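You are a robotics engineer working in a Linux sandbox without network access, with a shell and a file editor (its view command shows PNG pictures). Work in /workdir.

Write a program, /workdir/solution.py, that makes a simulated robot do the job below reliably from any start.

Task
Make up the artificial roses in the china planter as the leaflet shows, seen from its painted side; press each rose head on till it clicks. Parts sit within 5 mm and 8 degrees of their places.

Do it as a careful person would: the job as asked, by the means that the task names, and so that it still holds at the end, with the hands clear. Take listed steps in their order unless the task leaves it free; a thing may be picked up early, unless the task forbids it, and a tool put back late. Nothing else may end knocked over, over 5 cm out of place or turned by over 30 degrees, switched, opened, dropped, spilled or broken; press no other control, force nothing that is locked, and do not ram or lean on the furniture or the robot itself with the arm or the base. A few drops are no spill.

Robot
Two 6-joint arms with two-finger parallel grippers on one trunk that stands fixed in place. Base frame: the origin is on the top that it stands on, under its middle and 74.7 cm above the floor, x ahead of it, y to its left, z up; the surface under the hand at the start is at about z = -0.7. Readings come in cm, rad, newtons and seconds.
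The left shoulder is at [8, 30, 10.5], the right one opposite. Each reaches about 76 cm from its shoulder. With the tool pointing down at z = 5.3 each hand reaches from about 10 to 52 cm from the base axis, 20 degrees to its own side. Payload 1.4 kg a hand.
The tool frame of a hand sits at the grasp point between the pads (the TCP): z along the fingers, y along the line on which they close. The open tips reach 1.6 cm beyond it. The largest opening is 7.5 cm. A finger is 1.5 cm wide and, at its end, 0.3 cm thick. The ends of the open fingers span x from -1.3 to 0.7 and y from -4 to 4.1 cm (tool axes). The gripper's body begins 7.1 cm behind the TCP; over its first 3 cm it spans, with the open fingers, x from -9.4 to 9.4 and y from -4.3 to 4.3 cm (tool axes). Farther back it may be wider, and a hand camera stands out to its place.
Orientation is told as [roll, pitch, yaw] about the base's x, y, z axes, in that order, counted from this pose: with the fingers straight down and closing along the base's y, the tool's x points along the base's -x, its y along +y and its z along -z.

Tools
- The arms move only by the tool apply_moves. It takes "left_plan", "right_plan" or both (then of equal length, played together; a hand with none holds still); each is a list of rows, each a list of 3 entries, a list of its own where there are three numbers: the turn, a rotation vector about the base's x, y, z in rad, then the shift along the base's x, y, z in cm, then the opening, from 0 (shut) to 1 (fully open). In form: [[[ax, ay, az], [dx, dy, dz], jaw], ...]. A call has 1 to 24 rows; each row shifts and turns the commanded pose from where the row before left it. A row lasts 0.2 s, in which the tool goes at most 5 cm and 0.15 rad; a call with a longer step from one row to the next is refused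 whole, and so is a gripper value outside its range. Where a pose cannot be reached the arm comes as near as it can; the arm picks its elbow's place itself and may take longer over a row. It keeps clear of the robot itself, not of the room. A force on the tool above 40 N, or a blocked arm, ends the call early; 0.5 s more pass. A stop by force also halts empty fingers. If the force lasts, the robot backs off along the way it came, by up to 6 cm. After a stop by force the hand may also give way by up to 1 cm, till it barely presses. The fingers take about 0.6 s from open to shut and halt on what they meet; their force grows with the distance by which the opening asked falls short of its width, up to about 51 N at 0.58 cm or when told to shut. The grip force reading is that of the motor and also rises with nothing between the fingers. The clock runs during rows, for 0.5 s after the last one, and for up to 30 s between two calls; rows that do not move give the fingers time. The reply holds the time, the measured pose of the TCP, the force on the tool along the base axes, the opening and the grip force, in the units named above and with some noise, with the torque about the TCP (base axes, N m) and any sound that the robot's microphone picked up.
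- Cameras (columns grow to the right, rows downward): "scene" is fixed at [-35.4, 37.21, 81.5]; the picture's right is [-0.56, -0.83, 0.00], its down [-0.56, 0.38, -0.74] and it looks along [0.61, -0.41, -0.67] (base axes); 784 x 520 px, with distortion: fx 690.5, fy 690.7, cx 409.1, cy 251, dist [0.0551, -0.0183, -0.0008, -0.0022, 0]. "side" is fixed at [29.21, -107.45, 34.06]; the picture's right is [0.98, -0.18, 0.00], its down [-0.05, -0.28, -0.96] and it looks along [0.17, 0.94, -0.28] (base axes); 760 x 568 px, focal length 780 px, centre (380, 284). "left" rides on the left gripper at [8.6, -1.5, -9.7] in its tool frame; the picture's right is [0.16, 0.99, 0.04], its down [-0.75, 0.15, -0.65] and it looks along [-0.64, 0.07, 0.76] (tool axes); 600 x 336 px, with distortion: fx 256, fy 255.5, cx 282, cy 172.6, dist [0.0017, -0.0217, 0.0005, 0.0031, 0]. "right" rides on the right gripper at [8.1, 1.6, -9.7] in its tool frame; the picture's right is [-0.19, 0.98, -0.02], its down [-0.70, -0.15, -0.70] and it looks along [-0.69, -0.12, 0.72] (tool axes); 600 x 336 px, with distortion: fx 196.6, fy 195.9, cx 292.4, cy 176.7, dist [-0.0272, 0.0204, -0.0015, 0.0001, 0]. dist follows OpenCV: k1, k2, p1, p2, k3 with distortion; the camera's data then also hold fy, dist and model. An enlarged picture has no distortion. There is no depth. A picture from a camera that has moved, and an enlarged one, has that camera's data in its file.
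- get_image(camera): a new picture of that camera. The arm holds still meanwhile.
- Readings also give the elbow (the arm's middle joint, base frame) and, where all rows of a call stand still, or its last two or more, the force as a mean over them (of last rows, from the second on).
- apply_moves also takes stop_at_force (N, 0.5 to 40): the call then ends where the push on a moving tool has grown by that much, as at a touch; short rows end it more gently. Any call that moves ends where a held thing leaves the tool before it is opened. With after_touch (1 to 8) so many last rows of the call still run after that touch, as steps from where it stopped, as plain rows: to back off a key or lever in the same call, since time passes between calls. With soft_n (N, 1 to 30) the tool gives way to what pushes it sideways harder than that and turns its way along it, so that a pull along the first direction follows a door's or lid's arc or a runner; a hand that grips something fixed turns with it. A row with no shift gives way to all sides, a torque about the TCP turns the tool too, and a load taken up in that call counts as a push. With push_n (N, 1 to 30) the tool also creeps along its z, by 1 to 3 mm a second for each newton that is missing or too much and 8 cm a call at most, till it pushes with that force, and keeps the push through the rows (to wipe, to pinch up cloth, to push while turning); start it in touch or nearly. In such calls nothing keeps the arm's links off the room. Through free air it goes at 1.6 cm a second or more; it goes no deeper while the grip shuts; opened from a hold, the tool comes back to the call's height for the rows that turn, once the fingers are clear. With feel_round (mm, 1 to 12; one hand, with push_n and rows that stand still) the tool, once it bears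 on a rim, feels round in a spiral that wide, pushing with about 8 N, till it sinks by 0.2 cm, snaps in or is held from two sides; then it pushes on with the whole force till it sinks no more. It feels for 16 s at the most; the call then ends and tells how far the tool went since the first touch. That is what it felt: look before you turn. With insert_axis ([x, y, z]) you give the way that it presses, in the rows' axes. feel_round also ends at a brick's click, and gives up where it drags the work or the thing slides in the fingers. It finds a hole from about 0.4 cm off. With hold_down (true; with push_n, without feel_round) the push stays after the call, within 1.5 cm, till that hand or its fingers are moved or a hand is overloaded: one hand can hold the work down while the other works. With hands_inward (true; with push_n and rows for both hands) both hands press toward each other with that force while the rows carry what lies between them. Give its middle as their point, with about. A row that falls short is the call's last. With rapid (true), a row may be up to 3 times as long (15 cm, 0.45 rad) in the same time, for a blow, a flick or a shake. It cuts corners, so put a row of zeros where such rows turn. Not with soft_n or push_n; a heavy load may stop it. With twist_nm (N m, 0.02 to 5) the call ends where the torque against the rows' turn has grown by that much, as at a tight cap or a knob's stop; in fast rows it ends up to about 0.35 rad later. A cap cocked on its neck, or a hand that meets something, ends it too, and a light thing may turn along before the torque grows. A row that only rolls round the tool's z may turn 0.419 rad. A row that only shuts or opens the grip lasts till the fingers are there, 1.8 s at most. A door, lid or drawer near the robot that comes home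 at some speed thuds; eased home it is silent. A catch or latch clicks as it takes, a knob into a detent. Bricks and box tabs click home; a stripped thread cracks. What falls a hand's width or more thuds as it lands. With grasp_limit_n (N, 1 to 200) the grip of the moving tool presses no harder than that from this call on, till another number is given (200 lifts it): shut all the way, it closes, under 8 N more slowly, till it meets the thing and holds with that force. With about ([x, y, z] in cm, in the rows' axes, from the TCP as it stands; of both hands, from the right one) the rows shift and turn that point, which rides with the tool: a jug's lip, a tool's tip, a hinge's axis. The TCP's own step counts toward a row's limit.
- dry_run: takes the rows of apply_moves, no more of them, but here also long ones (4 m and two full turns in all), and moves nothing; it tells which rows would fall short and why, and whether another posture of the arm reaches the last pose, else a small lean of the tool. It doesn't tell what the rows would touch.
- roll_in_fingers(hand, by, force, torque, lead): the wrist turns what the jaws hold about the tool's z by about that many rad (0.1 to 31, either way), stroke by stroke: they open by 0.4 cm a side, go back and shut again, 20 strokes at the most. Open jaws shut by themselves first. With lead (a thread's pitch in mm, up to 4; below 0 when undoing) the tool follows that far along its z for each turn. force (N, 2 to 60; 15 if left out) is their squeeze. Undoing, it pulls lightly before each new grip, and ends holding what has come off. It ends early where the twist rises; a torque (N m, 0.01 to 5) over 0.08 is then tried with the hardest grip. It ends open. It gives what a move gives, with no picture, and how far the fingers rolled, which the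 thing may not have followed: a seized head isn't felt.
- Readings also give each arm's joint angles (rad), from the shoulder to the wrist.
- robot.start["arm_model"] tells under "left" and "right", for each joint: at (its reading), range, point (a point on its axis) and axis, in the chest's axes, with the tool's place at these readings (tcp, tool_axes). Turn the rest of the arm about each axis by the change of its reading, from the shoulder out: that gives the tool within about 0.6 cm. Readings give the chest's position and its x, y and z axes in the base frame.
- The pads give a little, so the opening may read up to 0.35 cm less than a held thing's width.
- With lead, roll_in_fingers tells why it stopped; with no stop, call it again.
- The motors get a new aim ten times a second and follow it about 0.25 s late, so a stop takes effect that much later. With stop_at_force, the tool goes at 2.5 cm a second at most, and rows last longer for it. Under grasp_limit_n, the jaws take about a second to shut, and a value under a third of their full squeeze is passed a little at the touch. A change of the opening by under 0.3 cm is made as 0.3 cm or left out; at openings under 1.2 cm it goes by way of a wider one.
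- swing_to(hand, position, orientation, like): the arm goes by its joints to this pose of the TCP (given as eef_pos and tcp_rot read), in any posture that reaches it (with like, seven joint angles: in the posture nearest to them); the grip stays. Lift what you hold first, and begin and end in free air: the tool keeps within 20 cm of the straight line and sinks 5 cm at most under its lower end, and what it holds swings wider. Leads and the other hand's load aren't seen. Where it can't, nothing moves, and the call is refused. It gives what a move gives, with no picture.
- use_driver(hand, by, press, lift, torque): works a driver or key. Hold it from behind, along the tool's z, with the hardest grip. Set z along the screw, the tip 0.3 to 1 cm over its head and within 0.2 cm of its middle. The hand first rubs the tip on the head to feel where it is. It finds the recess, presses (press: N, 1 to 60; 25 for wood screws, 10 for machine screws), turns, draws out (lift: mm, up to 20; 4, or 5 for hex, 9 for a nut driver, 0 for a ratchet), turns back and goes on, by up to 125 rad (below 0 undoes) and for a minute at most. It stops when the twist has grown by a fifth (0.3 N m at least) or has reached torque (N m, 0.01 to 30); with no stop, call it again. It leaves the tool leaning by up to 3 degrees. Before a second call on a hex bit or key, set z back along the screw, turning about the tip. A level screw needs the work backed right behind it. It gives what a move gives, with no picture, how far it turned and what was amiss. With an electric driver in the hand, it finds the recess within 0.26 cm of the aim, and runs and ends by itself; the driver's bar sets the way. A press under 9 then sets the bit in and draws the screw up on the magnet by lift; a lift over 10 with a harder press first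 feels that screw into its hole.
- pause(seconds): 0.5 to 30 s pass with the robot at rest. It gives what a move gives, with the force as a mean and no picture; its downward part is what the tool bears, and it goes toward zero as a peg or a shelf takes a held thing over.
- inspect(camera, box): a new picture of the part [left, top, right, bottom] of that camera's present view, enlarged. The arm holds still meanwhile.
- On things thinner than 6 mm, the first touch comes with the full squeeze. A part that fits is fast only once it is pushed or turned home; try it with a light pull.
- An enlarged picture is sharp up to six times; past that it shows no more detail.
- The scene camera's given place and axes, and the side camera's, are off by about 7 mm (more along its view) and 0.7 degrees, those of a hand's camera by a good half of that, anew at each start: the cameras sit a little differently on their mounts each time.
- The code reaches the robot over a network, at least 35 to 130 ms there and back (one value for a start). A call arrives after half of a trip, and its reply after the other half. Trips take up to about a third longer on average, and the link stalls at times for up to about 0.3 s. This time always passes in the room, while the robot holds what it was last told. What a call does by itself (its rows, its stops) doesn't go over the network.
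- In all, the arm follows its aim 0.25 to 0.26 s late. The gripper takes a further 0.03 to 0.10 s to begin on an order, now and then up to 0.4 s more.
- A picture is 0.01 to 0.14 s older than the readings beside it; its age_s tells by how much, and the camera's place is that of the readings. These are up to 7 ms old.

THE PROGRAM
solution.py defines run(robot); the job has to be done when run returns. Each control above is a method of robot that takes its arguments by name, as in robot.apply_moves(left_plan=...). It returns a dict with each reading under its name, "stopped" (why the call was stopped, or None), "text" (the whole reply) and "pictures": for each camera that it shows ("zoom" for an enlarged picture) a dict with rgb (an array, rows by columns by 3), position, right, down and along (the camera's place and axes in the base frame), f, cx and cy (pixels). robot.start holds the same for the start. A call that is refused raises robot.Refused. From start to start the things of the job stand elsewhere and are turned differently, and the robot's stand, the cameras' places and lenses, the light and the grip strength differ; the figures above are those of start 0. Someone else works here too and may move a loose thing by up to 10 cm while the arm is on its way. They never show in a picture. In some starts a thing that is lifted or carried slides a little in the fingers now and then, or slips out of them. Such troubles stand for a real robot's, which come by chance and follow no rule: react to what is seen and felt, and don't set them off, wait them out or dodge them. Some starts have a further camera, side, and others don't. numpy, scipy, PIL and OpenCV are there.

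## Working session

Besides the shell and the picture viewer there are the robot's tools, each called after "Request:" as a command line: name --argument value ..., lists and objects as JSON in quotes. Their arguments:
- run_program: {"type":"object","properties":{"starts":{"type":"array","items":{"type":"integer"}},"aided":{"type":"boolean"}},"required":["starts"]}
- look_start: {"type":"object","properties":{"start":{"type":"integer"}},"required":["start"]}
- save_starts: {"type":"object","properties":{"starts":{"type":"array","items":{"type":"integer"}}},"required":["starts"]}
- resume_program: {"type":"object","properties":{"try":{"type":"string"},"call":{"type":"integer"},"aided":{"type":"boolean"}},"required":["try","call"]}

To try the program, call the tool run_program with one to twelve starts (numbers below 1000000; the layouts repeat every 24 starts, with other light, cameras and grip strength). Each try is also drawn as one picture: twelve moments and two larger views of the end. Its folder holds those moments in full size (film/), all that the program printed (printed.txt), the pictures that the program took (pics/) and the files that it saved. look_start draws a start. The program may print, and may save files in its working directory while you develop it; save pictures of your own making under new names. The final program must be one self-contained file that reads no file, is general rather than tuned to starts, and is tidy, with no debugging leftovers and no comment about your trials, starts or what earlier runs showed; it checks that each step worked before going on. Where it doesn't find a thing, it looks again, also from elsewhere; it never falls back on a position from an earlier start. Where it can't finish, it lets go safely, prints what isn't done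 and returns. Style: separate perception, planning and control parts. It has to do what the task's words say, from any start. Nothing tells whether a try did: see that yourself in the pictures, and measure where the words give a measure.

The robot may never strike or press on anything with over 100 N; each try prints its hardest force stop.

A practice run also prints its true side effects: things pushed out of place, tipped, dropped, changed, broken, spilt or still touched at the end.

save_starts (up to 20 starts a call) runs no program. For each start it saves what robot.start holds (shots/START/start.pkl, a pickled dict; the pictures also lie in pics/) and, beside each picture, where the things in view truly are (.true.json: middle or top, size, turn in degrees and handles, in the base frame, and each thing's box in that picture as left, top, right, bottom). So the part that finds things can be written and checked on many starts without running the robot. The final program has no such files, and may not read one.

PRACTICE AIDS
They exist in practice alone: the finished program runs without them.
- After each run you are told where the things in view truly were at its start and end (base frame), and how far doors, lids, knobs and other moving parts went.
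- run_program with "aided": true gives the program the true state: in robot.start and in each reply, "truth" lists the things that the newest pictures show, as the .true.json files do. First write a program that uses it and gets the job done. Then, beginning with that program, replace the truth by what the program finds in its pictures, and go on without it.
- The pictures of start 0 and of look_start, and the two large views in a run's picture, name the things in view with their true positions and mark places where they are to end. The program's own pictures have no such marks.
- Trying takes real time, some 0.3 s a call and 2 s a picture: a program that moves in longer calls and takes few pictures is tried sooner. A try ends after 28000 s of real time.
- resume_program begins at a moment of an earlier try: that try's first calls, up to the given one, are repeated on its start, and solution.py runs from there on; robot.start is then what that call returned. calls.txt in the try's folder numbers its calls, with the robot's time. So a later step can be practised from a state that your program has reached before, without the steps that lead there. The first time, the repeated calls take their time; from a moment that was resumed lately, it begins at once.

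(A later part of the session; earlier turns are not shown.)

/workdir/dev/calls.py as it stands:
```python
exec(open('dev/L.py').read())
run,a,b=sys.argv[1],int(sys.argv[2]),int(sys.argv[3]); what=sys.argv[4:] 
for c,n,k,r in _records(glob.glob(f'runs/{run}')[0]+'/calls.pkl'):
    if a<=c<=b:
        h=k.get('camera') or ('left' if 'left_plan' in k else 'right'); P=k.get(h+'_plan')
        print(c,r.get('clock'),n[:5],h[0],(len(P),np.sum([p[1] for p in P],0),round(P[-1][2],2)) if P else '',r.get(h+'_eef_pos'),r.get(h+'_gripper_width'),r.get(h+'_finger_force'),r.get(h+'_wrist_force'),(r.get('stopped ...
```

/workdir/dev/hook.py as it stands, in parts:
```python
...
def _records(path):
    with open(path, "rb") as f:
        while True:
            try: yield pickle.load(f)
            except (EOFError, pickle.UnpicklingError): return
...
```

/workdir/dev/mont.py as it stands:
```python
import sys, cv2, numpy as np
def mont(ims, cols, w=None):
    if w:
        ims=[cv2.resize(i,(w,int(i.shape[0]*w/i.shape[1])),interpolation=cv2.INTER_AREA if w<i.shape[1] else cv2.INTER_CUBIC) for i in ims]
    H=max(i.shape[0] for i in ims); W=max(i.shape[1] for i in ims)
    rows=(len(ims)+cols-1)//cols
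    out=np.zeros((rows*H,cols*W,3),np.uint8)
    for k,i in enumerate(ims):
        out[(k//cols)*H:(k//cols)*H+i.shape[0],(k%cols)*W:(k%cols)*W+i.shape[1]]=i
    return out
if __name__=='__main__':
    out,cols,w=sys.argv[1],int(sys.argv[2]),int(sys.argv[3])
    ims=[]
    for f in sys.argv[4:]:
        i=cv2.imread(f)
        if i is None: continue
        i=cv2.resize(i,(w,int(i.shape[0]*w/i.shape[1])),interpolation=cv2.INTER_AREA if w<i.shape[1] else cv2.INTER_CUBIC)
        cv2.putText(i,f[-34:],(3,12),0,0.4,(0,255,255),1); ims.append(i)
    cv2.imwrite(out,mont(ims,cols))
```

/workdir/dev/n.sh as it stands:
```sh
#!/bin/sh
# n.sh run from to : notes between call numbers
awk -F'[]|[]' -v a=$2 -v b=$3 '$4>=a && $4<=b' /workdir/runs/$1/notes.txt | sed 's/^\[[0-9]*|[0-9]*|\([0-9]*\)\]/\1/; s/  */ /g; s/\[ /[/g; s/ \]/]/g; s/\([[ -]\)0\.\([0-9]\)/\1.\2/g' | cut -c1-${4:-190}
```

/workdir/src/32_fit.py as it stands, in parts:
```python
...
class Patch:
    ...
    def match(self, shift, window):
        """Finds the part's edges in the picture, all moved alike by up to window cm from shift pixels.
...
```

```bash
cd /workdir && dev/n.sh 032_start103 786 792 220; dev/n.sh 032_start103 895 912 220;  python3 dev/calls.py 032_start103 787 792 "white" "long" | cut -c1-200; python3 dev/calls.py 032_start103 896 926 "white" "long" | grep -v inspe | cut -c1-200; python3 dev/calls.py 032_start103 995 1008 "white" "long" | grep -v inspe | cut -c1-200; cat dev/show.py
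```

```text
786 carry -1.27 [.83 .55 .92 1.02 -.02 -.01]
791 joint 1 [.57 .72 .78 .87] [.52, .72] rel [.42 -.5 2.91] tilt [-.12 -.03] [.01 .03] twist .0 sd [.13 .12 .04] slip [-.23 -.02 .25] cross .9
791 TROUBLE a straight move of the right arm is out of reach
791 carry -inf [.89 1.09 .24 2.42 .17 2.99]
791 TROUBLE the white rose cannot be placed as it is held
791 carry -.45 [-.06 .39 1.85 .34 -.08 -.01]
895 carry -.76 [.84 .51 1. .92 -.01 -.01]
900 joint 1 [.48 .86 .81 .79] [.12, .91] rel [-.43 .46 3.08] tilt [-.05 .05] [0. .03] twist .0 sd [.1 .1 .04] slip [.04 -.04 .09] cross .99
907 joint 0 [.89 .77 .83 .85] [.1, .85] rel [-.11 .1 .42] tilt [.01 .01] [.01 .03] twist .0 sd [.04 .04 .03] slip [0. .14 .05] cross 1.0
911 enter [.01 -.05] -.28
912 enter [-.03 -.08] .54
787 1198.7 apply r (24, array([ 6.78, 52.94, 16.93]), 0.0) [39.81, 6.95, 23.9] 3.46 17.8 [-0.5, -0.8, -0.4]   [([39.3, 7.9, 9.9], -146.0, 2), ([39.9, 7.7, 23.4], 58.0, 4)]
788 1199.5 apply r (1, array([0., 0., 0.]), 0.0) [39.81, 6.95, 23.9] 3.46 18.6 [-0.1, -0.7, 0.0]   [([39.3, 7.9, 9.9], -146.0, 2), ([39.9, 7.7, 23.4], 58.0, 4)]
789 None inspe r  None None None None   [([39.3, 7.9, 9.9], -146.0, 2), ([39.9, 7.7, 23.4], 58.0, 4)]
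790 1202.8 apply l (13, array([ 15.26, -30.05, -13.05]), 0.0) [32.13, 16.26, 21.96] 0.0 0.1 [1.2, 0.9, 0.9]   [([39.3, 7.9, 9.9], -146.0, 2), ([39.9, 7.7, 23.4], 58.0, 4)]
791 None inspe l  None None None None   [([39.3, 7.9, 9.9], -146.0, 2), ([39.9, 7.7, 23.4], 58.0, 4)]
792 1206.4 apply l (13, array([-15.26,  30.05,  13.05]), 0.0) [17.15, 46.35, 34.63] 0.0 0.0 [0.8, -0.3, 0.9]   [([39.3, 7.9, 9.9], -146.0, 2), ([39.9, 7.7, 23.4], 58.0, 4)]
896 1408.5 apply r (24, array([ 19.22, -10.55,  16.48]), 0.0) [39.41, 7.97, 24.3] 3.53 16.3 [1.3, 0.3, 1.4]   [([39.3, 7.9, 9.9], -146.0, 2), ([38.9, 8.7, 23.7], -104.0, 5)]
897 1409.3 apply r (1, array([0., 0., 0.]), 0.0) [39.41, 7.97, 24.3] 3.53 16.6 [-0.4, 0.2, 0.5]   [([39.3, 7.9, 9.9], -146.0, 2), ([38.9, 8.7, 23.7], -104.0, 5)]
899 1413.3 apply l (16, array([ 17.13, -30.01, -11.19]), 0.0) [34.2, 16.47, 23.38] 0.0 0.1 [0.9, 0.2, 1.0]   [([39.3, 7.9, 9.9], -146.0, 2), ([38.9, 8.7, 23.7], -104.0, 5)]
901 1415.8 apply r (7, array([ 0.05, -0.17, -1.19]), 0.0) [39.81, 7.69, 21.65] 4.58 21.2 [2.8, 3.9, 2.2]   [([39.3, 7.9, 9.9], -146.0, 2), ([39.3, 8.3, 20.9], -105.0, 8)]
902 1416.8 apply r (1, array([ 0.34, -0.06, -0.27]), 0.0) [40.08, 7.55, 21.49] 4.58 21.6 [3.7, 3.5, 2.8]   [([39.3, 7.9, 9.9], -146.0, 2), ([39.6, 8.2, 20.8], -105.0, 9)]
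903 1417.8 apply r (2, array([-0.62,  0.27,  0.  ]), 0.0) [39.76, 7.58, 21.29] 4.58 21.9 [1.8, 2.3, 0.7]   [([39.3, 7.9, 9.9], -146.0, 2), ([39.4, 8.1, 20.6], -105.0, 9)]
904 1418.6 apply r (1, array([-0.1 , -0.05, -0.2 ]), 0.0) [39.69, 7.61, 21.25] 4.58 21.0 [-1.3, -0.7, 0.0]   [([39.3, 7.9, 9.9], -146.0, 2), ([39.4, 8.1, 20.6], -105.0, 9)]
905 1419.4 apply r (1, array([-0.02, -0.09,  0.45]), 0.0) [39.71, 7.66, 21.65] 4.58 21.2 [-1.1, -1.6, -1.5]   [([39.3, 7.9, 9.9], -146.0, 2), ([39.4, 8.1, 21.0], -105.0, 9)]
908 1420.6 apply r (2, array([ 0.66, -0.45, -0.43]), 0.0) [39.95, 7.41, 21.57] 4.58 21.6 [2.0, 2.6, 1.8]   [([39.3, 7.9, 9.9], -146.0, 2), ([39.4, 8.1, 20.9], -105.0, 9)]
909 1421.4 apply r (1, array([ 0.04,  0.03, -0.01]), 0.0) [39.94, 7.41, 21.55] 4.58 21.5 [0.5, 1.6, 1.1]   [([39.3, 7.9, 9.9], -146.0, 2), ([39.4, 8.1, 20.9], -105.0, 9)]
910 1422.2 apply r (1, array([ 0.09,  0.06, -0.04]), 0.0) [40.03, 7.35, 21.52] 4.58 21.1 [-0.4, 0.9, -0.3]   [([39.3, 7.9, 9.9], -146.0, 2), ([39.5, 8.0, 20.9], -105.0, 9)]
911 1423.0 apply r (1, array([-0.24,  0.21,  0.01]), 0.0) [39.95, 7.41, 21.54] 4.58 21.3 [-0.4, 1.0, -0.2]   [([39.3, 7.9, 9.9], -146.0, 2), ([39.5, 8.0, 20.9], -105.0, 9)]
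912 1424.0 apply r (2, array([-0.36,  0.16, -0.46]), 0.0) [39.81, 7.49, 20.75] 4.58 21.2 [1.1, 1.2, -0.3]   [([39.2, 7.9, 9.9], -146.0, 2), ([39.5, 7.9, 20.1], -105.0, 9)]
913 1425.0 apply r (2, array([ 0.49, -0.38, -0.14]), 0.0) [40.04, 7.32, 20.7] 4.58 21.4 [0.6, 1.3, 0.3]   [([39.3, 7.9, 9.9], -146.0, 2), ([39.5, 8.0, 20.0], -105.0, 9)]
914 1425.8 apply r (1, array([-0.05, -0.46,  0.03]), 0.0) [40.1, 6.9, 20.62] 4.58 21.7 [1.1, 2.8, 1.4]   [([39.3, 7.7, 9.9], -146.0, 1), ([39.6, 7.6, 19.9], -105.0, 8)]
915 1426.8 apply r (2, array([-0.63,  0.48,  0.23]), 0.0) [39.76, 7.2, 20.68] 4.58 21.0 [2.0, 1.8, 0.9]   [([39.2, 7.7, 9.9], -146.0, 1), ([39.4, 7.7, 20.0], -105.0, 9)]
916 1428.4 apply r (5, array([-0.38, -0.94, -3.23]), 0.0) [39.79, 7.04, 20.36] 4.58 20.9 [-1.6, -0.6, 3.5]   [([39.2, 7.7, 9.9], -146.0, 1), ([39.4, 7.6, 19.8], -105.0, 9)]
917 1429.8 apply r (4, array([-0.7 , -0.72, -2.22]), 0.0) [39.89, 7.14, 20.06] 4.58 21.5 [1.3, 0.6, 6.1]   [([39.3, 7.7, 9.8], -145.0, 1), ([39.6, 7.7, 19.6], -105.0, 8)]
918 1431.2 apply r (4, array([-0.84, -0.86, -2.07]), 0.0) [39.79, 7.01, 19.94] 4.58 21.4 [-0.5, -1.2, 10.1]   [([39.2, 7.7, 9.8], -145.0, 1), ([39.5, 7.6, 19.6], -105.0, 8)]
919 1432.6 apply r (4, array([-0.82, -0.84, -1.76]), 0.0) [39.83, 7.06, 19.76] 4.58 20.7 [-1.2, -1.9, 10.9]   [([39.3, 7.7, 9.8], -145.0, 1), ([39.6, 7.7, 19.5], -105.0, 8)]
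920 1434.0 apply r (4, array([-0.92, -0.93, -1.7 ]), 0.0) [39.78, 7.05, 19.57] 4.58 25.6 [0.3, -0.3, 17.3]   [([39.3, 7.8, 9.8], -145.0, 2), ([39.7, 7.7, 19.5], -106.0, 8)]
921 1435.4 apply r (4, array([-0.93, -0.98, -1.58]), 0.0) [39.81, 6.99, 19.38] 4.58 30.7 [1.4, 0.0, 20.7]   [([39.3, 7.8, 9.8], -145.0, 2), ([39.7, 7.8, 19.5], -106.0, 8)]
922 1437.4 apply r (7, array([2.73, 3.36, 4.8 ]), 0.0) [40.18, 7.46, 19.88] 4.58 30.6 [1.8, 0.0, 11.7]   [([39.4, 7.9, 9.8], -145.0, 2), ([39.9, 7.9, 19.5], -106.0, 8)]
923 1439.2 apply r (6, array([1.69, 2.17, 6.  ]), 0.0) [39.88, 7.33, 20.17] 4.58 30.2 [0.8, -1.1, -0.2]   [([39.2, 7.8, 9.9], -147.0, 2), ([39.6, 7.7, 19.6], -106.0, 9)]
924 1441.2 apply r (7, array([ 0.68, -0.35,  2.38]), 0.0) [40.05, 7.14, 22.53] 4.58 30.7 [-2.3, -0.6, -1.5]   [([39.2, 7.8, 9.9], -147.0, 1), ([39.6, 7.7, 22.0], -106.0, 8)]
925 1443.3 apply r (8, array([ 0.02, -0.05,  2.24]), 0.0) [40.03, 7.07, 24.92] 4.58 30.4 [-1.8, -2.4, -1.4]   [([39.2, 7.8, 9.9], -147.0, 1), ([39.6, 7.7, 24.4], -106.0, 8)]
926 1447.2 apply l (16, array([-17.13,  30.01,  11.19]), 0.0) [17.31, 46.31, 34.58] 0.0 0.0 [1.0, -1.4, -1.2]   [([39.2, 7.8, 9.9], -147.0, 1), ([39.6, 7.7, 24.4], -106.0, 8)]
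995 1552.4 apply r (1, array([-0.29, -0.22,  0.1 ]), 0.0) [39.16, 6.58, 20.96] 4.51 23.3 [2.0, 2.7, 0.7]   [([39.0, 7.7, 9.9], -137.0, 0), ([39.1, 7.7, 20.7], -109.0, 4)]
996 1553.4 apply r (2, array([-0.07,  0.61, -0.28]), 0.0) [39.04, 6.79, 20.94] 4.51 23.0 [-1.2, -0.1, -0.8]   [([39.0, 7.7, 9.9], -137.0, 0), ([39.1, 7.7, 20.8], -109.0, 4)]
997 1554.2 apply r (1, array([-0.27, -0.17, -0.15]), 0.0) [39.06, 6.84, 20.5] 4.51 22.4 [1.1, 1.9, 1.8]   [([39.0, 7.7, 9.9], -137.0, 0), ([39.1, 7.8, 20.3], -109.0, 5)]
998 1555.0 apply r (1, array([ 0.02, -0.03, -0.31]), 0.0) [39.07, 6.9, 20.08] 4.51 22.9 [1.7, 2.1, 0.6]   [([39.1, 7.7, 9.9], -137.0, 0), ([39.2, 7.8, 19.9], -109.0, 5)]
999 1556.6 apply r (5, array([-0.62, -0.9 , -2.87]), 0.0) [39.15, 6.78, 19.88] 4.51 23.2 [1.0, 0.8, 3.7]   [([39.1, 7.7, 9.9], -137.0, 0), ([39.2, 7.8, 19.7], -109.0, 4)]
1000 1558.0 apply r (4, array([-0.76, -0.74, -2.02]), 0.0) [39.05, 6.77, 19.63] 4.49 23.6 [1.7, -0.6, 5.0]  snap [([39.1, 7.7, 9.9], -137.0, 0), ([39.2, 7.7, 19.6], -109.0, 4)]
1001 1559.4 apply r (4, array([0.63, 0.78, 1.34]), 0.0) [39.49, 6.84, 19.64] 4.49 22.8 [1.1, 0.0, 6.5]   [([39.3, 7.7, 9.8], -137.0, 2), ([39.7, 7.7, 19.6], -109.0, 2)]
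1002 1560.8 apply r (4, array([0.56, 0.96, 2.45]), 0.0) [39.55, 6.9, 19.74] 4.49 23.9 [0.4, -0.7, 1.6]   [([39.3, 7.7, 9.9], -137.0, 2), ([39.7, 7.8, 19.6], -110.0, 2)]
1003 1561.6 apply r (1, array([-0.12,  0.  ,  0.1 ]), 0.0) [39.54, 6.89, 19.76] 4.49 23.0 [0.6, -0.6, -0.6]   [([39.3, 7.7, 9.9], -137.0, 2), ([39.7, 7.7, 19.6], -110.0, 2)]
1004 1562.5 apply r (2, array([ 0.06, -0.83,  0.28]), 0.0) [39.68, 6.61, 19.78] 4.49 22.8 [1.7, 1.7, 1.4]   [([39.3, 7.7, 9.9], -137.0, 2), ([39.7, 7.6, 19.6], -109.0, 2)]
1005 1563.5 apply r (2, array([-0.44,  0.67,  0.05]), 0.0) [39.5, 6.78, 19.76] 4.49 22.8 [1.6, -0.1, -0.1]   [([39.3, 7.7, 9.9], -137.0, 2), ([39.7, 7.6, 19.6], -109.0, 2)]
1006 1565.1 apply r (4, array([0., 0., 0.]), 0.75) [39.01, 6.82, 19.63] 5.61 0.1 [0.7, 0.4, 0.8]   [([39.0, 7.5, 9.9], -138.0, 1), ([39.0, 7.2, 19.6], -110.0, 1)]
1007 1566.7 apply r (5, array([ 0.03, -1.27,  1.54]), 0.75) [38.49, 5.85, 20.55] 5.61 0.0 [1.3, 0.1, -0.5]   [([39.0, 7.5, 9.9], -138.0, 1), ([39.0, 7.2, 19.6], -110.0, 1)]
1008 1568.3 apply r (5, array([-0.66, -0.95,  1.42]), 0.75) [37.8, 5.04, 22.04] 5.61 0.0 [0.5, 0.8, -0.6]   [([39.0, 7.5, 9.9], -138.0, 1), ([39.0, 7.2, 19.6], -110.0, 1)]
exec(open('dev/L.py').read())
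def crop(v,P,r,size=330):
    c=v.project(P[None])[0]; k=size/(2*r*v.pixels_per_cm(P)); M=np.array([[k,0,size/2-k*c[0]],[0,k,size/2-k*c[1]]])
    w=View(dict(rgb=cv2.warpAffine(v.rgb,M,(size,size),flags=cv2.INTER_CUBIC),f=v.f*k,cx=k*v.centre[0]+M[0,2]+.5,cy=k*v.centre[1]+M[1,2]+.5),v.camera,v.hand,v.balls,v.wedges)
    w.rgb=np.uint8(255*(w.rgb/255.)**.7); return w
def show(run,calls,r=None,size=330):
    ims=[]
    for c,n,get in snaps(run):
        if c not in calls or n not in('fit','fit_joint'): continue
        a=get(); I=a[0]; n=='fit_joint' and a[1].hold(a[2].part); [getattr(I,n)(*a[1:]) for _ in range(int(os.environ.get('N',1)))]
        parts,views,P=([a[1]],a[2],a[1].middle) if n=='fit' else ([a[2].part,a[2].base],a[3],a[2].part.foot+.5*UP)
        for v in views:
            w=crop(v,P,r or (2.2 if n!='fit' else length(parts[0].extent()-P).max()+2.5),size); im=w.rgb.copy(); w.centre=w.centre+DRIFT.get(v.camera.tobytes(),0)*w.pixels_per_cm(P)
            for p,col in zip(parts,((255,0,255),(255,255,0))):
                Q=p.at(p.shape.edges(p.local(w.eye))[0]); Q=Q[w.shows(Q,0,I.station.wedges())]
                for u in w.project(Q): cv2.circle(im,tuple(int(k) for k in np.round(u*8)),8,col,-1,cv2.LINE_AA,3)
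                if p.kind=='rose': cv2.polylines(im,[cv2.convexHull(w.project(p.at(revolved(*PETALS))).astype(np.int32))],True,col,1)
            im=np.ascontiguousarray(im[::-1,::-1]) if w.camera[2,1]>0 else im
            cv2.putText(im,f'{c}{v.hand[0]}',(3,14),0,.5,(255,255,255),1); ims.append(im)
    return ims
if __name__=='__main__':
    ims=[]; r=float(os.environ.get('R',0)); size=int(os.environ.get('S',330))
    for arg in sys.argv[1:]:
        run,cs=arg.split(':'); ims+=show(run,[int(c) for c in cs.split(',')],r,size)
    save(ims,min(1320//size,len(ims)))
```

```bash
cd /workdir && R=3 python3 dev/show.py 032_start103:900,907 032_start97:737,746 | cut -c1-200
```

```text
  joint 1 [0.46 0.86 0.81 0.79] [0.13, 0.91] rel [-0.44  0.45  3.07] tilt [-0.04  0.06] [0.   0.03] twist 0.0 sd [0.11 0.1  0.04] slip [ 0.04 -0.04  0.09] cross 0.99
  joint 0 [0.89 0.77 0.83 0.85] [0.1, 0.85] rel [-0.11  0.1   0.42] tilt [0.01 0.01] [0.01 0.03] twist 0.0 sd [0.04 0.04 0.03] slip [0.   0.14 0.05] cross 1.0
  joint 1 [0.62 0.75 0.87 0.91] [0.97, 0.89] rel [ 0.33 -0.7   2.67] tilt [ 0.03 -0.07] [-0.  0.] twist 0.0 sd [0.12 0.12 0.07] slip [-0.05  0.06 -0.15] cross 0.77
  joint 0 [0.71 0.67 0.93 0.86] [0.97, 0.94] rel [ 0.03 -0.41  0.34] tilt [0.   0.03] [-0. -0.] twist 0.0 sd [0.03 0.05 0.03] slip [ 0.04 -0.05 -0.  ] cross 0.75
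```

View /tmp/m.png

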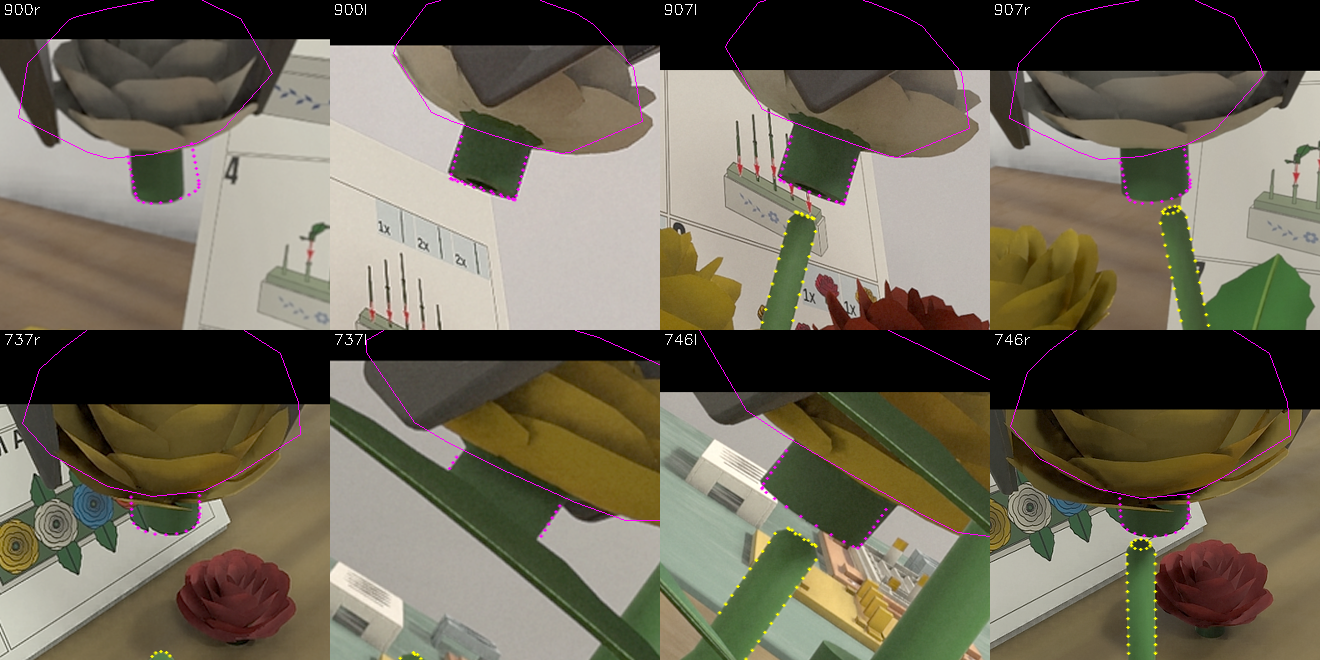

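```bash
cd /workdir && cat > dev/rosetilt.py <<'E'
exec(open('dev/L.py').read())
import re
for run in sorted(glob.glob('runs/'+sys.argv[1]+'*')):
    R={c:r for c,n,k,r in _records(run+'/calls.pkl')}; out=[]; name=None
    def tilt(c):
        for d in range(4):
            for t in R[c-d].get('truth') or []:
                if t['name'].startswith(name): return t['tilt']
        return -1
    for line in open(run+'/notes.txt'):
        m=re.match(r'\[\d+\|\d+\|(\d+)\]\s+(\S+)(.*)',line)
        if not m: continue
        c,w,rest=int(m[1]),m[2],m[3]
        if w=='take': name=' '.join(rest.split()[:2]) if 'rose' in rest else None; miss=0
        if not name: continue
        if w=='joint' and rest.split()[0]=='1': a=tilt(c)
        if w=='MISS': miss+=1
        if w=='press':
            f=float(rest.split()[0])
            if f==4: b=tilt(c-1)
            if 'snap' in rest: out.append(f"{a}>{b}/{f:.0f}"+(f"m{miss}" if miss else ''))
        if 'did not click' in rest: out.append(f"{a}>{b}/NO{f:.0f}")
    print(run[5:],' '.join(out))
E
python3 dev/rosetilt.py 030; python3 dev/rosetilt.py 032
```

```text
030_start10 2>1/11 2>2/8m2 3>1/11 1>1/8m1 2>3/8m1
030_start19 3>4/8 1>4/8m1 1>4/11 1>4/8 2>2/11
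030_start2 2>3/8 1>2/8 1>1/8m2 2>3/8 2>3/11
030_start22 1>6/8 2>2/11 3>3/8m1 1>2/11 3>1/11
030_start3 1>4/11 5>1/11 2>2/8 3>1/8m1 3>0/11
030_start4 1>2/11 1>4/8 4>5/11 6>3/8m1 2>5/8
030_start6 3>3/11 2>2/11 1>2/8 1>2/8 3>4/8
030_start7 
030_start8 
030_start9 1>2/8 3>1/8 4>1/11m1 3>1/11 3>1/8
032_start100 2>3/11 4>2/14m2 3>2/8m2 2>3/8 3>2/14m4
032_start101 1>4/11 1>2/8 2>4/11 3>1/11 2>2/8
032_start103 3>4/8 1>1/11 3>2/8 2>2/8 5>9/NO22 9>8/NO22 2>5/8
032_start104 3>1/8 1>3/11 1>2/NO25 0>0/NO22 8>3/NO22 2>4/NO8 6>1/NO25 1>2/NO22 2>3/NO8
032_start107 5>1/8 2>1/8 1>2/8 7>4/8 2>5/8
032_start108 0>3/8 3>2/11 2>1/8 5>1/8m6 3>1/8m1
032_start109 2>1/11 4>3/8 3>3/8m1 2>3/8 1>2/8
032_start117 3>2/8m1 3>1/11m1 1>1/8 11>7/8 2>2/8
032_start119 
032_start96 3>4/8m1 3>3/8 5>0/11 0>3/8m1 1>3/11
032_start97 
032_start99 3>3/8m1 6>4/11 2>3/8 4>2/11 6>3/8
```

```bash
cd /workdir && dev/n.sh 032_start104 535 665 200 | grep -v "confirm\|sink" | head -30; dev/n.sh 032_start104 870 1020 200 | grep -v "confirm" | head -22;  dev/n.sh 032_start104 1000 1110 200 | grep -v "confirm" | head -36
```

```text
539 grip [-.07 -.07 -.01] 1.11 [-.4 .9 -.2]
542 joint 0 [.8 0. .9 0.] [.79, 1.0] rel [.04 -.05 -5.13] tilt [-.01 0.] [0. .01] twist .01 sd [.24 .12 .21] slip [-.13 -.03 .03] cross .96
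542 straight .06 5.13 [.1 1.6 -.2]
547 place leaf [1.64] [.8 0.] .96 [26.97 .97 8.99] [.01 .02 1.]
547 check leaf offset .17 high -.08 twist .01 True
547 TROUBLE no hand can get at the leaf
551 place leaf [1.87 1.17 .76 .8] [.96 .95] .84 [69.1 33.03 -1.06] [.01 .01 1.]
551 TROUBLE no hand can get at the leaf
555 place leaf [1.89 1.28 .69 .85] [.96 .94] .91 [69.27 33.03 -1.25] [.01 .01 1.]
559 place planter [1.73] [.92 .71] .87 [29.13 5.13 -.48] [0. 0. 1.]
559 TROUBLE no hand can get at the leaf
563 place leaf [1.69 1. .86 .76] [.92 .94] .85 [69.45 32.83 -1.49] [.02 .01 1.]
563 TROUBLE no hand can get at the leaf
567 place leaf [1.84 1.15 .6 .81] [.97 .97] .87 [69.42 32.76 -1.56] [.02 .01 1.]
572 place planter [1.74] [.71 .82] .78 [29.14 5.16 -.56] [0. 0. 1.]
572 TROUBLE no hand can get at the leaf
576 place leaf [1.89 1.29 .83 .9] [.94 .93] .87 [69.12 33. -1.09] [.01 .01 1.]
576 TROUBLE no hand can get at the leaf
580 place leaf [1.8 1.19 .81 .9] [.94 .96] .85 [68.88 33.18 -.83] [.01 .01 1.]
584 place planter [1.76] [.89 .91] .6 [29.06 5.11 -.68] [-0. 0. 1.]
584 take leaf -5.44 left tilt .56 [-.09 .47 1.84] [68.88 33.18 -.83] [23.62 22.66 -.98]
589 place leaf [1.8] [.91] .93 [69.14 32.97 -1.22] [.01 .01 1.]
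601 grip [.02 .04 .26] .78 [-1.2 0. 2.6]
603 carry -1.26 [-.93 -.17 2.63 .51 -.54 .54]
619 place leaf [.78 .78 1.58 1.03] [.85 .87] .8 [23.79 22.71 -.52] [-.88 -.08 .46]
619 take leaf -13.6 right tilt .74 [-.23 -.56 1.75] [23.79 22.71 -.52] [23.62 22.66 -.98]
624 place leaf [1.76] [.87] .89 [23.78 22.84 -.71] [-.88 -.08 .46]
634 grip [.02 -.08 .23] .82 [0. -1.2 .4]
636 carry -.9 [1.15 .68 1.56 .18 -.11 .63]
653 place leaf [1.67 .97 .78 .81] [.95 .91] .67 [23.52 23.56 -1.03] [0. .01 1.]
871 joint 0 [.59 .8 .32 .87 0. .93] [.73, .24] rel [.09 -.07 .21] tilt [.02 -.02] [-0. .02] twist .0 sd [.05 .08 .03] slip [-.07 .04 .16] cross .93
872 enter [-.02 -0.] -.23
873 MISS .01 .34 [2. 1.4 1.7]
882 joint 0 [.3 .7 .93 .71] [.65, .3] rel [-.13 -.17 .25] tilt [.01 -.02] [-0. .02] twist .0 sd [.07 .08 .04] slip [.02 .04 .02] cross .75
885 joint 0 [.32 .7 .82 .93 .7 .88] [.68, .35] rel [-.12 -.15 .27] tilt [.02 -.04] [-.01 .02] twist .0 sd [.04 .04 .02] slip [-.01 .04 .05] cross .94
890 joint 0 [.82 .71 .86 .76] [.99, .73] rel [-.17 .07 .42] tilt [0. .03] [-.01 .02] twist .0 sd [.04 .05 .04] slip [-.06 .03 .01] cross .95
895 joint 0 [.82 .69 .88 .75] [.94, .67] rel [-.01 -.08 .41] tilt [.01 .03] [-.01 .01] twist .0 sd [.04 .05 .04] slip [-.02 -0. 0.] cross .94
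896 enter [.01 -.01] -.3
897 MISS .0 .43 [.9 2.2 3.5]
906 joint 0 [.82 .75 .85 .71] [.95, .93] rel [-.16 -.25 .59] tilt [.01 .02] [0. .02] twist .0 sd [.05 .06 .04] slip [.08 .01 -.07] cross .95
912 joint 0 [.82 .57 .83 .83] [.95, .81] rel [-.05 -.05 .36] tilt [.01 .02] [.01 .02] twist .0 sd [.04 .05 .04] slip [-.06 -0. -0.] cross .95
914 enter [-.02 -.02] -.18
915 MISS -.05 .02 [-1.5 -1.7 -1.6]
922 joint 0 [.82 .75 .83 .65] [.95, .8] rel [-.03 -.04 .51] tilt [.01 .01] [.01 .03] twist .0 sd [.04 .05 .04] slip [.04 -0. .04] cross .95
925 enter [.02 -.02] -.26
926 MISS -.07 .25 [1.3 1.4 3.2]
930 joint 0 [.82 .76 .88 .74] [.99, .22] rel [.06 -.15 .48] tilt [.02 .02] [.01 .03] twist .0 sd [.04 .05 .04] slip [.04 -0. -.03] cross .95
936 joint 0 [.82 .79 .88 .58] [1.0, .23] rel [-.01 -.01 .59] tilt [.02 .02] [.02 .03] twist .0 sd [.04 .05 .04] slip [-.01 .01 0.] cross .95
940 enter [.01 -.01] -.27
941 MISS -.06 .22 [1.6 2. 1.6]
945 joint 0 [.82 .71 .9 .83] [.98, .19] rel [.01 .02 .29] tilt [.02 .02] [.02 .03] twist .0 sd [.04 .05 .04] slip [-.12 -.01 -.02] cross .95
945 enter [.01 .01] -.29
1000 joint 0 [.74 .62 .64 .71] [.77, .84] rel [.03 .05 .41] tilt [.04 .03] [.01 .02] twist .0 sd [.04 .05 .17] slip [0. 0. 0.] cross .94
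1001 enter [.01 .01] -.32
1002 enter [-.09 -.13] .35
1006 straight .23 .33 [.1 1.1 1.2]
1007 press 4.0 .46 .15 [-.2 -1.1 3.2] 
1008 press 7.5 .58 .18 [.5 .6 7.8] 
1009 press 11.0 .67 .16 [.7 1. 11.2] 
1010 press 14.5 .84 .06 [.3 .8 14.8] 
1011 press 18.0 .92 .08 [-3.1 -1.2 15.4] 
1012 press 21.5 1.22 .15 [-1. -.5 21.] 
1013 press 25.0 1.8 .11 [-1.9 -1.7 22.7] 
1015 TROUBLE the red rose did not click
1017 carry -.34 [1.3 .6 1.58 .36 .19 .18]
1033 place red rose [1.17 .75 .76 .87 .77 .82 .97 .68 .76 .66 .73 .73 .59 .64] .99 [21.22 19. -1.02] [0. .02 1.]
1037 place planter [1.77] [.89 .7] .73 [29.04 5.1 -.51] [0. 0. 1.]
1037 take red rose -.68 right tilt .6 [-.07 -.27 2.43] [21.22 19. -1.02] None
1041 place red rose [1.24] .99 [21.02 18.6 -.91] [.01 .02 1.]
1047 grip [.06 .03 .11] 3.28 [-.3 -1.9 0.]
1049 carry -.43 [.93 .36 1.39 .79 -.1 -.1]
1053 joint 1 [.83 .73 .62 .74] [.92, .79] rel [-.01 .4 1.19] tilt [.01 .01] [-.02 -0.] twist .0 sd [.05 .06 .03] slip [.12 .05 -.18] cross .94
1058 joint 0 [.59 .5 .67 .5] [.89, .7] rel [.04 -.05 .4] tilt [.01 .01] [-.03 -.01] twist .0 sd [.04 .05 .04] slip [-0. .01 .01] cross .93
1060 enter [-0. -.04] -.31
1061 enter [-.04 -.07] .16
1063 straight .04 .5 [-.3 .9 0.]
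1064 press 4.0 1.03 .36 [.3 1.1 4.5] 
1065 press 7.5 1.21 .19 [0. .1 9.] 
1066 press 11.0 1.28 .15 [.3 .3 10.9] 
1067 press 14.5 1.51 .12 [1.6 1.1 13.4] 
1068 press 18.0 1.61 .15 [-.7 .1 17.7] 
1069 press 21.5 1.94 .26 [-.1 -.6 19.1] 
1071 TROUBLE the red rose did not click
1073 carry -.31 [.94 .36 1.37 .81 -.1 -.1]
1077 joint 1 [.85 .81 .5 .83] [.94, .75] rel [-.31 .02 3.83] tilt [-.05 -.12] [.01 .01] twist .0 sd [.12 .12 .03] slip [-.3 .01 .12] cross .98
1082 joint 0 [.84 .7 .81 .83] [.99, .73] rel [-.08 .03 .32] tilt [.04 .01] [.01 .02] twist .0 sd [.04 .04 .03] slip [0. -.01 -.02] cross .98
1086 enter [-.05 -.07] -.19
1087 MISS -.21 .05 [-.9 -.5 -.3]
```

```bash
cd /workdir && python3 dev/calls.py 032_start104 1050 1072 "red" "medium" | grep -v inspe | cut -c1-220; R=3 python3 dev/show.py 032_start104:895,1000,1053,1058 > /dev/null
```

```text
1050 1513.1 apply r (17, array([ 10.29, -10.73,  12.03]), 0.0) [32.02, 7.98, 17.79] 4.2 24.6 [-1.6, -0.7, -1.0]   [([31.3, 9.0, 7.1], 135.0, 2), ([27.1, 0.9, 7.1], -143.0, 0), ([31.5, 8.6, 16.9], -43.0, 0)]
1052 1516.8 apply l (14, array([ 17.88, -24.98, -19.06]), 0.0) [33.57, 20.68, 14.61] 0.0 44.9 [0.1, 1.0, 1.4]   [([31.3, 9.0, 7.1], 135.0, 2), ([27.1, 0.9, 7.1], -143.0, 0), ([31.5, 8.7, 16.9], -43.0, 0)]
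1054 1518.4 apply r (3, array([-0.06, -0.21, -1.35]), 0.0) [31.88, 7.57, 16.48] 4.22 18.5 [1.7, 2.8, 0.3]   [([31.3, 9.0, 7.1], 135.0, 2), ([27.1, 0.9, 7.1], -143.0, 0), ([31.4, 8.2, 15.5], -43.0, 1)]
1055 1519.4 apply r (2, array([-0.07, -0.11,  0.64]), 0.0) [31.93, 7.54, 16.67] 4.22 17.9 [-1.0, 0.2, -1.6]   [([31.3, 9.0, 7.1], 135.0, 2), ([27.1, 0.9, 7.1], -143.0, 0), ([31.4, 8.2, 15.7], -43.0, 0)]
1056 1520.3 apply r (1, array([-0.39,  0.29,  0.14]), 0.0) [31.84, 7.68, 17.02] 4.22 18.6 [-0.6, -0.8, -2.7]   [([31.3, 9.0, 7.1], 135.0, 2), ([27.1, 0.9, 7.1], -143.0, 0), ([31.5, 8.3, 16.1], -43.0, 0)]
1059 1521.7 apply r (2, array([-0.02,  0.27, -0.64]), 0.0) [31.83, 7.76, 17.0] 4.22 18.6 [0.1, -0.7, 0.5]   [([31.3, 9.0, 7.1], 135.0, 2), ([27.1, 0.9, 7.1], -143.0, 0), ([31.5, 8.3, 16.1], -43.0, 0)]
1060 1522.6 apply r (1, array([-0.06, -0.06,  0.01]), 0.0) [31.75, 7.73, 16.94] 4.22 18.4 [0.4, -0.4, -0.3]   [([31.3, 9.0, 7.1], 135.0, 2), ([27.1, 0.9, 7.1], -143.0, 0), ([31.5, 8.3, 16.0], -43.0, 0)]
1061 1523.6 apply r (2, array([ 0.06,  0.04, -0.62]), 0.0) [31.72, 7.74, 16.44] 4.22 17.9 [1.7, 2.3, 1.1]   [([31.3, 9.0, 7.1], 136.0, 2), ([27.1, 0.9, 7.1], -143.0, 0), ([31.4, 8.3, 15.5], -43.0, 0)]
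1062 1524.5 apply r (1, array([ 0.09, -0.01, -0.35]), 0.0) [31.7, 7.74, 16.11] 4.22 18.1 [1.4, 0.8, 0.7]   [([31.3, 9.0, 7.1], 137.0, 2), ([27.1, 0.9, 7.1], -143.0, 0), ([31.4, 8.2, 15.2], -43.0, 0)]
1063 1525.5 apply r (2, array([ 0.75, -0.09, -0.45]), 0.0) [32.21, 7.71, 16.1] 4.22 18.1 [-0.3, 0.9, 0.0]   [([31.3, 9.0, 7.1], 137.0, 2), ([27.1, 0.9, 7.1], -143.0, 0), ([31.7, 8.3, 15.2], -43.0, 0)]
1064 1527.0 apply r (4, array([-0.84, -1.05, -1.76]), 0.0) [32.08, 7.45, 15.56] 4.22 18.1 [0.3, 1.1, 4.5]   [([31.3, 9.0, 7.1], 137.0, 2), ([27.1, 0.9, 7.1], -143.0, 0), ([31.6, 8.1, 14.7], -43.0, 0)]
1065 1528.4 apply r (4, array([-0.5 , -0.76, -2.11]), 0.0) [32.28, 7.9, 15.42] 4.22 18.2 [0.0, 0.1, 9.0]   [([31.5, 9.3, 7.0], 138.0, 2), ([27.1, 0.9, 7.1], -143.0, 0), ([31.9, 8.6, 14.7], -43.0, 2)]
1066 1529.9 apply r (4, array([-0.65, -1.08, -1.58]), 0.0) [32.25, 7.88, 15.31] 4.22 18.5 [0.3, 0.3, 10.9]   [([31.4, 9.3, 7.0], 138.0, 2), ([27.1, 0.9, 7.1], -143.0, 0), ([31.9, 8.6, 14.7], -43.0, 3)]
1067 1531.3 apply r (4, array([-0.68, -1.11, -1.43]), 0.0) [32.14, 7.68, 15.1] 4.22 18.6 [1.6, 1.1, 13.4]   [([31.4, 9.3, 7.0], 138.0, 2), ([27.1, 0.9, 7.1], -143.0, 0), ([31.8, 8.6, 14.6], -43.0, 6)]
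1068 1532.8 apply r (4, array([-0.65, -1.05, -1.47]), 0.0) [32.13, 7.68, 14.99] 4.22 28.0 [-0.7, 0.1, 17.7]   [([31.4, 9.3, 7.0], 138.0, 2), ([27.1, 0.9, 7.1], -143.0, 0), ([31.8, 8.6, 14.6], -43.0, 7)]
1069 1534.2 apply r (4, array([-0.67, -1.08, -1.27]), 0.0) [32.06, 7.6, 14.69] 4.22 28.3 [-0.1, -0.6, 19.1]   [([31.4, 9.3, 7.0], 138.0, 2), ([27.1, 0.9, 7.1], -143.0, 0), ([31.8, 8.7, 14.6], -43.0, 7)]
1070 1536.3 apply r (7, array([2.27, 3.47, 3.82]), 0.0) [32.3, 7.99, 15.14] 4.22 27.8 [0.1, -0.3, 11.2]   [([31.4, 9.4, 7.0], 138.0, 3), ([27.1, 0.9, 7.1], -143.0, 0), ([31.8, 8.8, 14.6], -43.0, 8)]
1071 1538.2 apply r (6, array([1.58, 2.42, 4.96]), 0.0) [32.28, 7.85, 15.5] 4.22 28.8 [-2.8, -2.4, -1.8]   [([31.4, 9.3, 7.1], 138.0, 2), ([27.1, 0.9, 7.1], -143.0, 0), ([31.8, 8.6, 14.8], -43.0, 8)]
1072 1540.0 apply r (6, array([-0.11,  0.27,  2.52]), 0.0) [32.16, 7.85, 17.98] 4.22 27.6 [-0.9, -2.4, -1.7]   [([31.4, 9.3, 7.1], 138.0, 2), ([27.1, 0.9, 7.1], -143.0, 0), ([31.8, 8.5, 17.2], -42.0, 8)]
```

View /tmp/m.png

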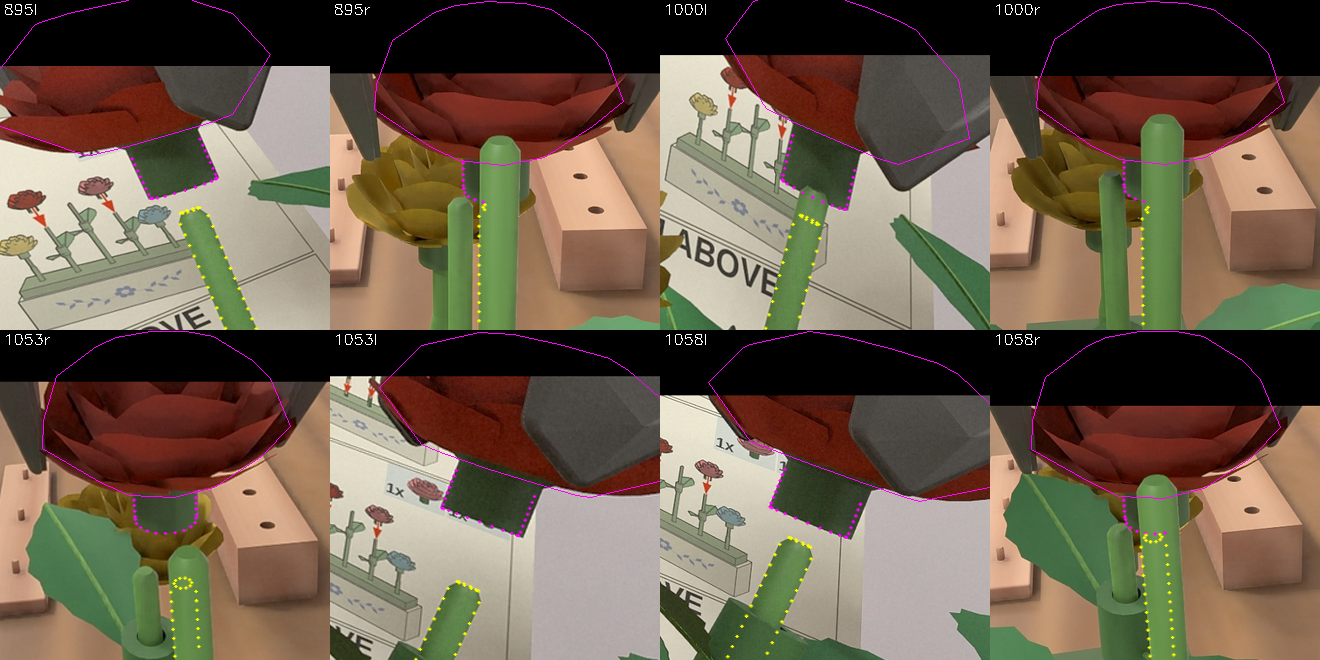

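```bash
cd /workdir && cat > dev/lean.py <<'E'
exec(open('dev/L.py').read())
for run in sorted(glob.glob('runs/'+sys.argv[1]+'*')):
    R=list(_records(run+'/calls.pkl')); S=[i for i,(c,n,k,r) in enumerate(R) if 'snap' in str(r.get('heard'))]
    if not S: continue
    i=S[-1]; out=[]; block=None
    for c,n,k,r in R[:i+16]:
        T=r.get('truth') or []
        for t in T:
            if t['name']=='stem block': block=np.array(t['centre'])
        if c<R[i][0]-1 or n!='apply_moves': continue
        roses=[t for t in T if 'rose head' in t['name'] and t['centre'][2]>18]
        h='left' if 'left_plan' in k else 'right'
        if roses: d=np.array(roses[0]['centre'])-block; out.append(('O' if k[h+'_plan'][0][2]>.3 else '')+f"{round(10*d[0])},{round(10*d[1])}")
    print(run[5:],' '.join(out))
E
python3 dev/lean.py 030; python3 dev/lean.py 032
```

```text
030_start10 1,-1 4,-2 5,-2 6,-2 6,-5 5,-5 5,-5 O-1,-4 O-1,-4 O-1,-4 -1,-4 O-1,-4
030_start19 2,-1 2,0 2,0 2,0 2,0 2,0 2,0 O-1,1 O-1,-1 O-1,-1 O-1,-1 -1,-1
030_start2 3,-3 2,-3 3,-2 3,-1 4,-5 4,-4 3,-3 O3,-4 O3,-4 O3,-4 3,-4 O3,-4 3,-4
030_start22 2,1 1,0 3,0 3,0 3,1 3,0 4,0 O5,-3 O5,-3 O5,-3 5,-3 5,-3 O5,-3
030_start3 1,0 0,0 2,1 2,1 1,1 1,1 1,1 O-1,-1 O-1,-1 O-1,-1 -1,-1 O-1,-1
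030_start4 1,-3 2,-4 4,-5 4,-4 4,-5 4,-4 5,-5 O4,2 O4,2 O4,2 4,2 O4,2
030_start6 0,1 2,-2 3,-4 3,-4 3,-3 3,-3 3,-3 O3,-6 O3,-6 O3,-6 O3,-6 3,-6
030_start9 0,2 2,1 2,0 3,0 2,1 O3,0 O3,0 O3,0 O3,0 3,0
032_start100 -2,-2 -2,-1 0,3 1,3 0,3 0,2 -1,3 O-2,-4 O-2,-4 O-2,-4 -2,-4 O-2,-4 O-2,-4
032_start101 -2,-1 2,0 2,0 2,0 1,0 O0,0 O0,0 O0,0 0,0 O0,0
032_start103 1,1 1,0 6,0 6,1 6,0 6,-1 6,-1 O-1,-5 O-1,-5 O-1,-5 -1,-5 O-1,-5
032_start104 
032_start107 0,-2 3,-3 5,-1 6,-1 7,-3 7,-3 5,-3 O-2,-5 O-2,-5 O-2,-5 -2,-5 O-2,-5
032_start108 0,-2 2,-1 2,-2 2,-1 1,-1 O-1,0 O-1,0 O-1,0 -1,0 O-1,0
032_start109 -2,2 2,3 4,1 4,0 5,1 5,1 4,2 O0,-5 O0,-5 O0,-5 O0,-5 0,-5
032_start117 -4,1 -1,3 0,4 0,4 0,3 0,3 1,3 O-2,4 O-2,4 O-2,4 -2,4 O-2,4
032_start96 -1,-2 -2,-3 -1,-2 -1,-3 O-3,-5 O-3,-5 O-3,-5 -3,-5 O-3,-5
032_start99 0,0 3,-1 4,-1 3,-1 3,-3 3,-3 3,-3 O5,-4 O5,-4 O5,-4 5,-4 O5,-4
```

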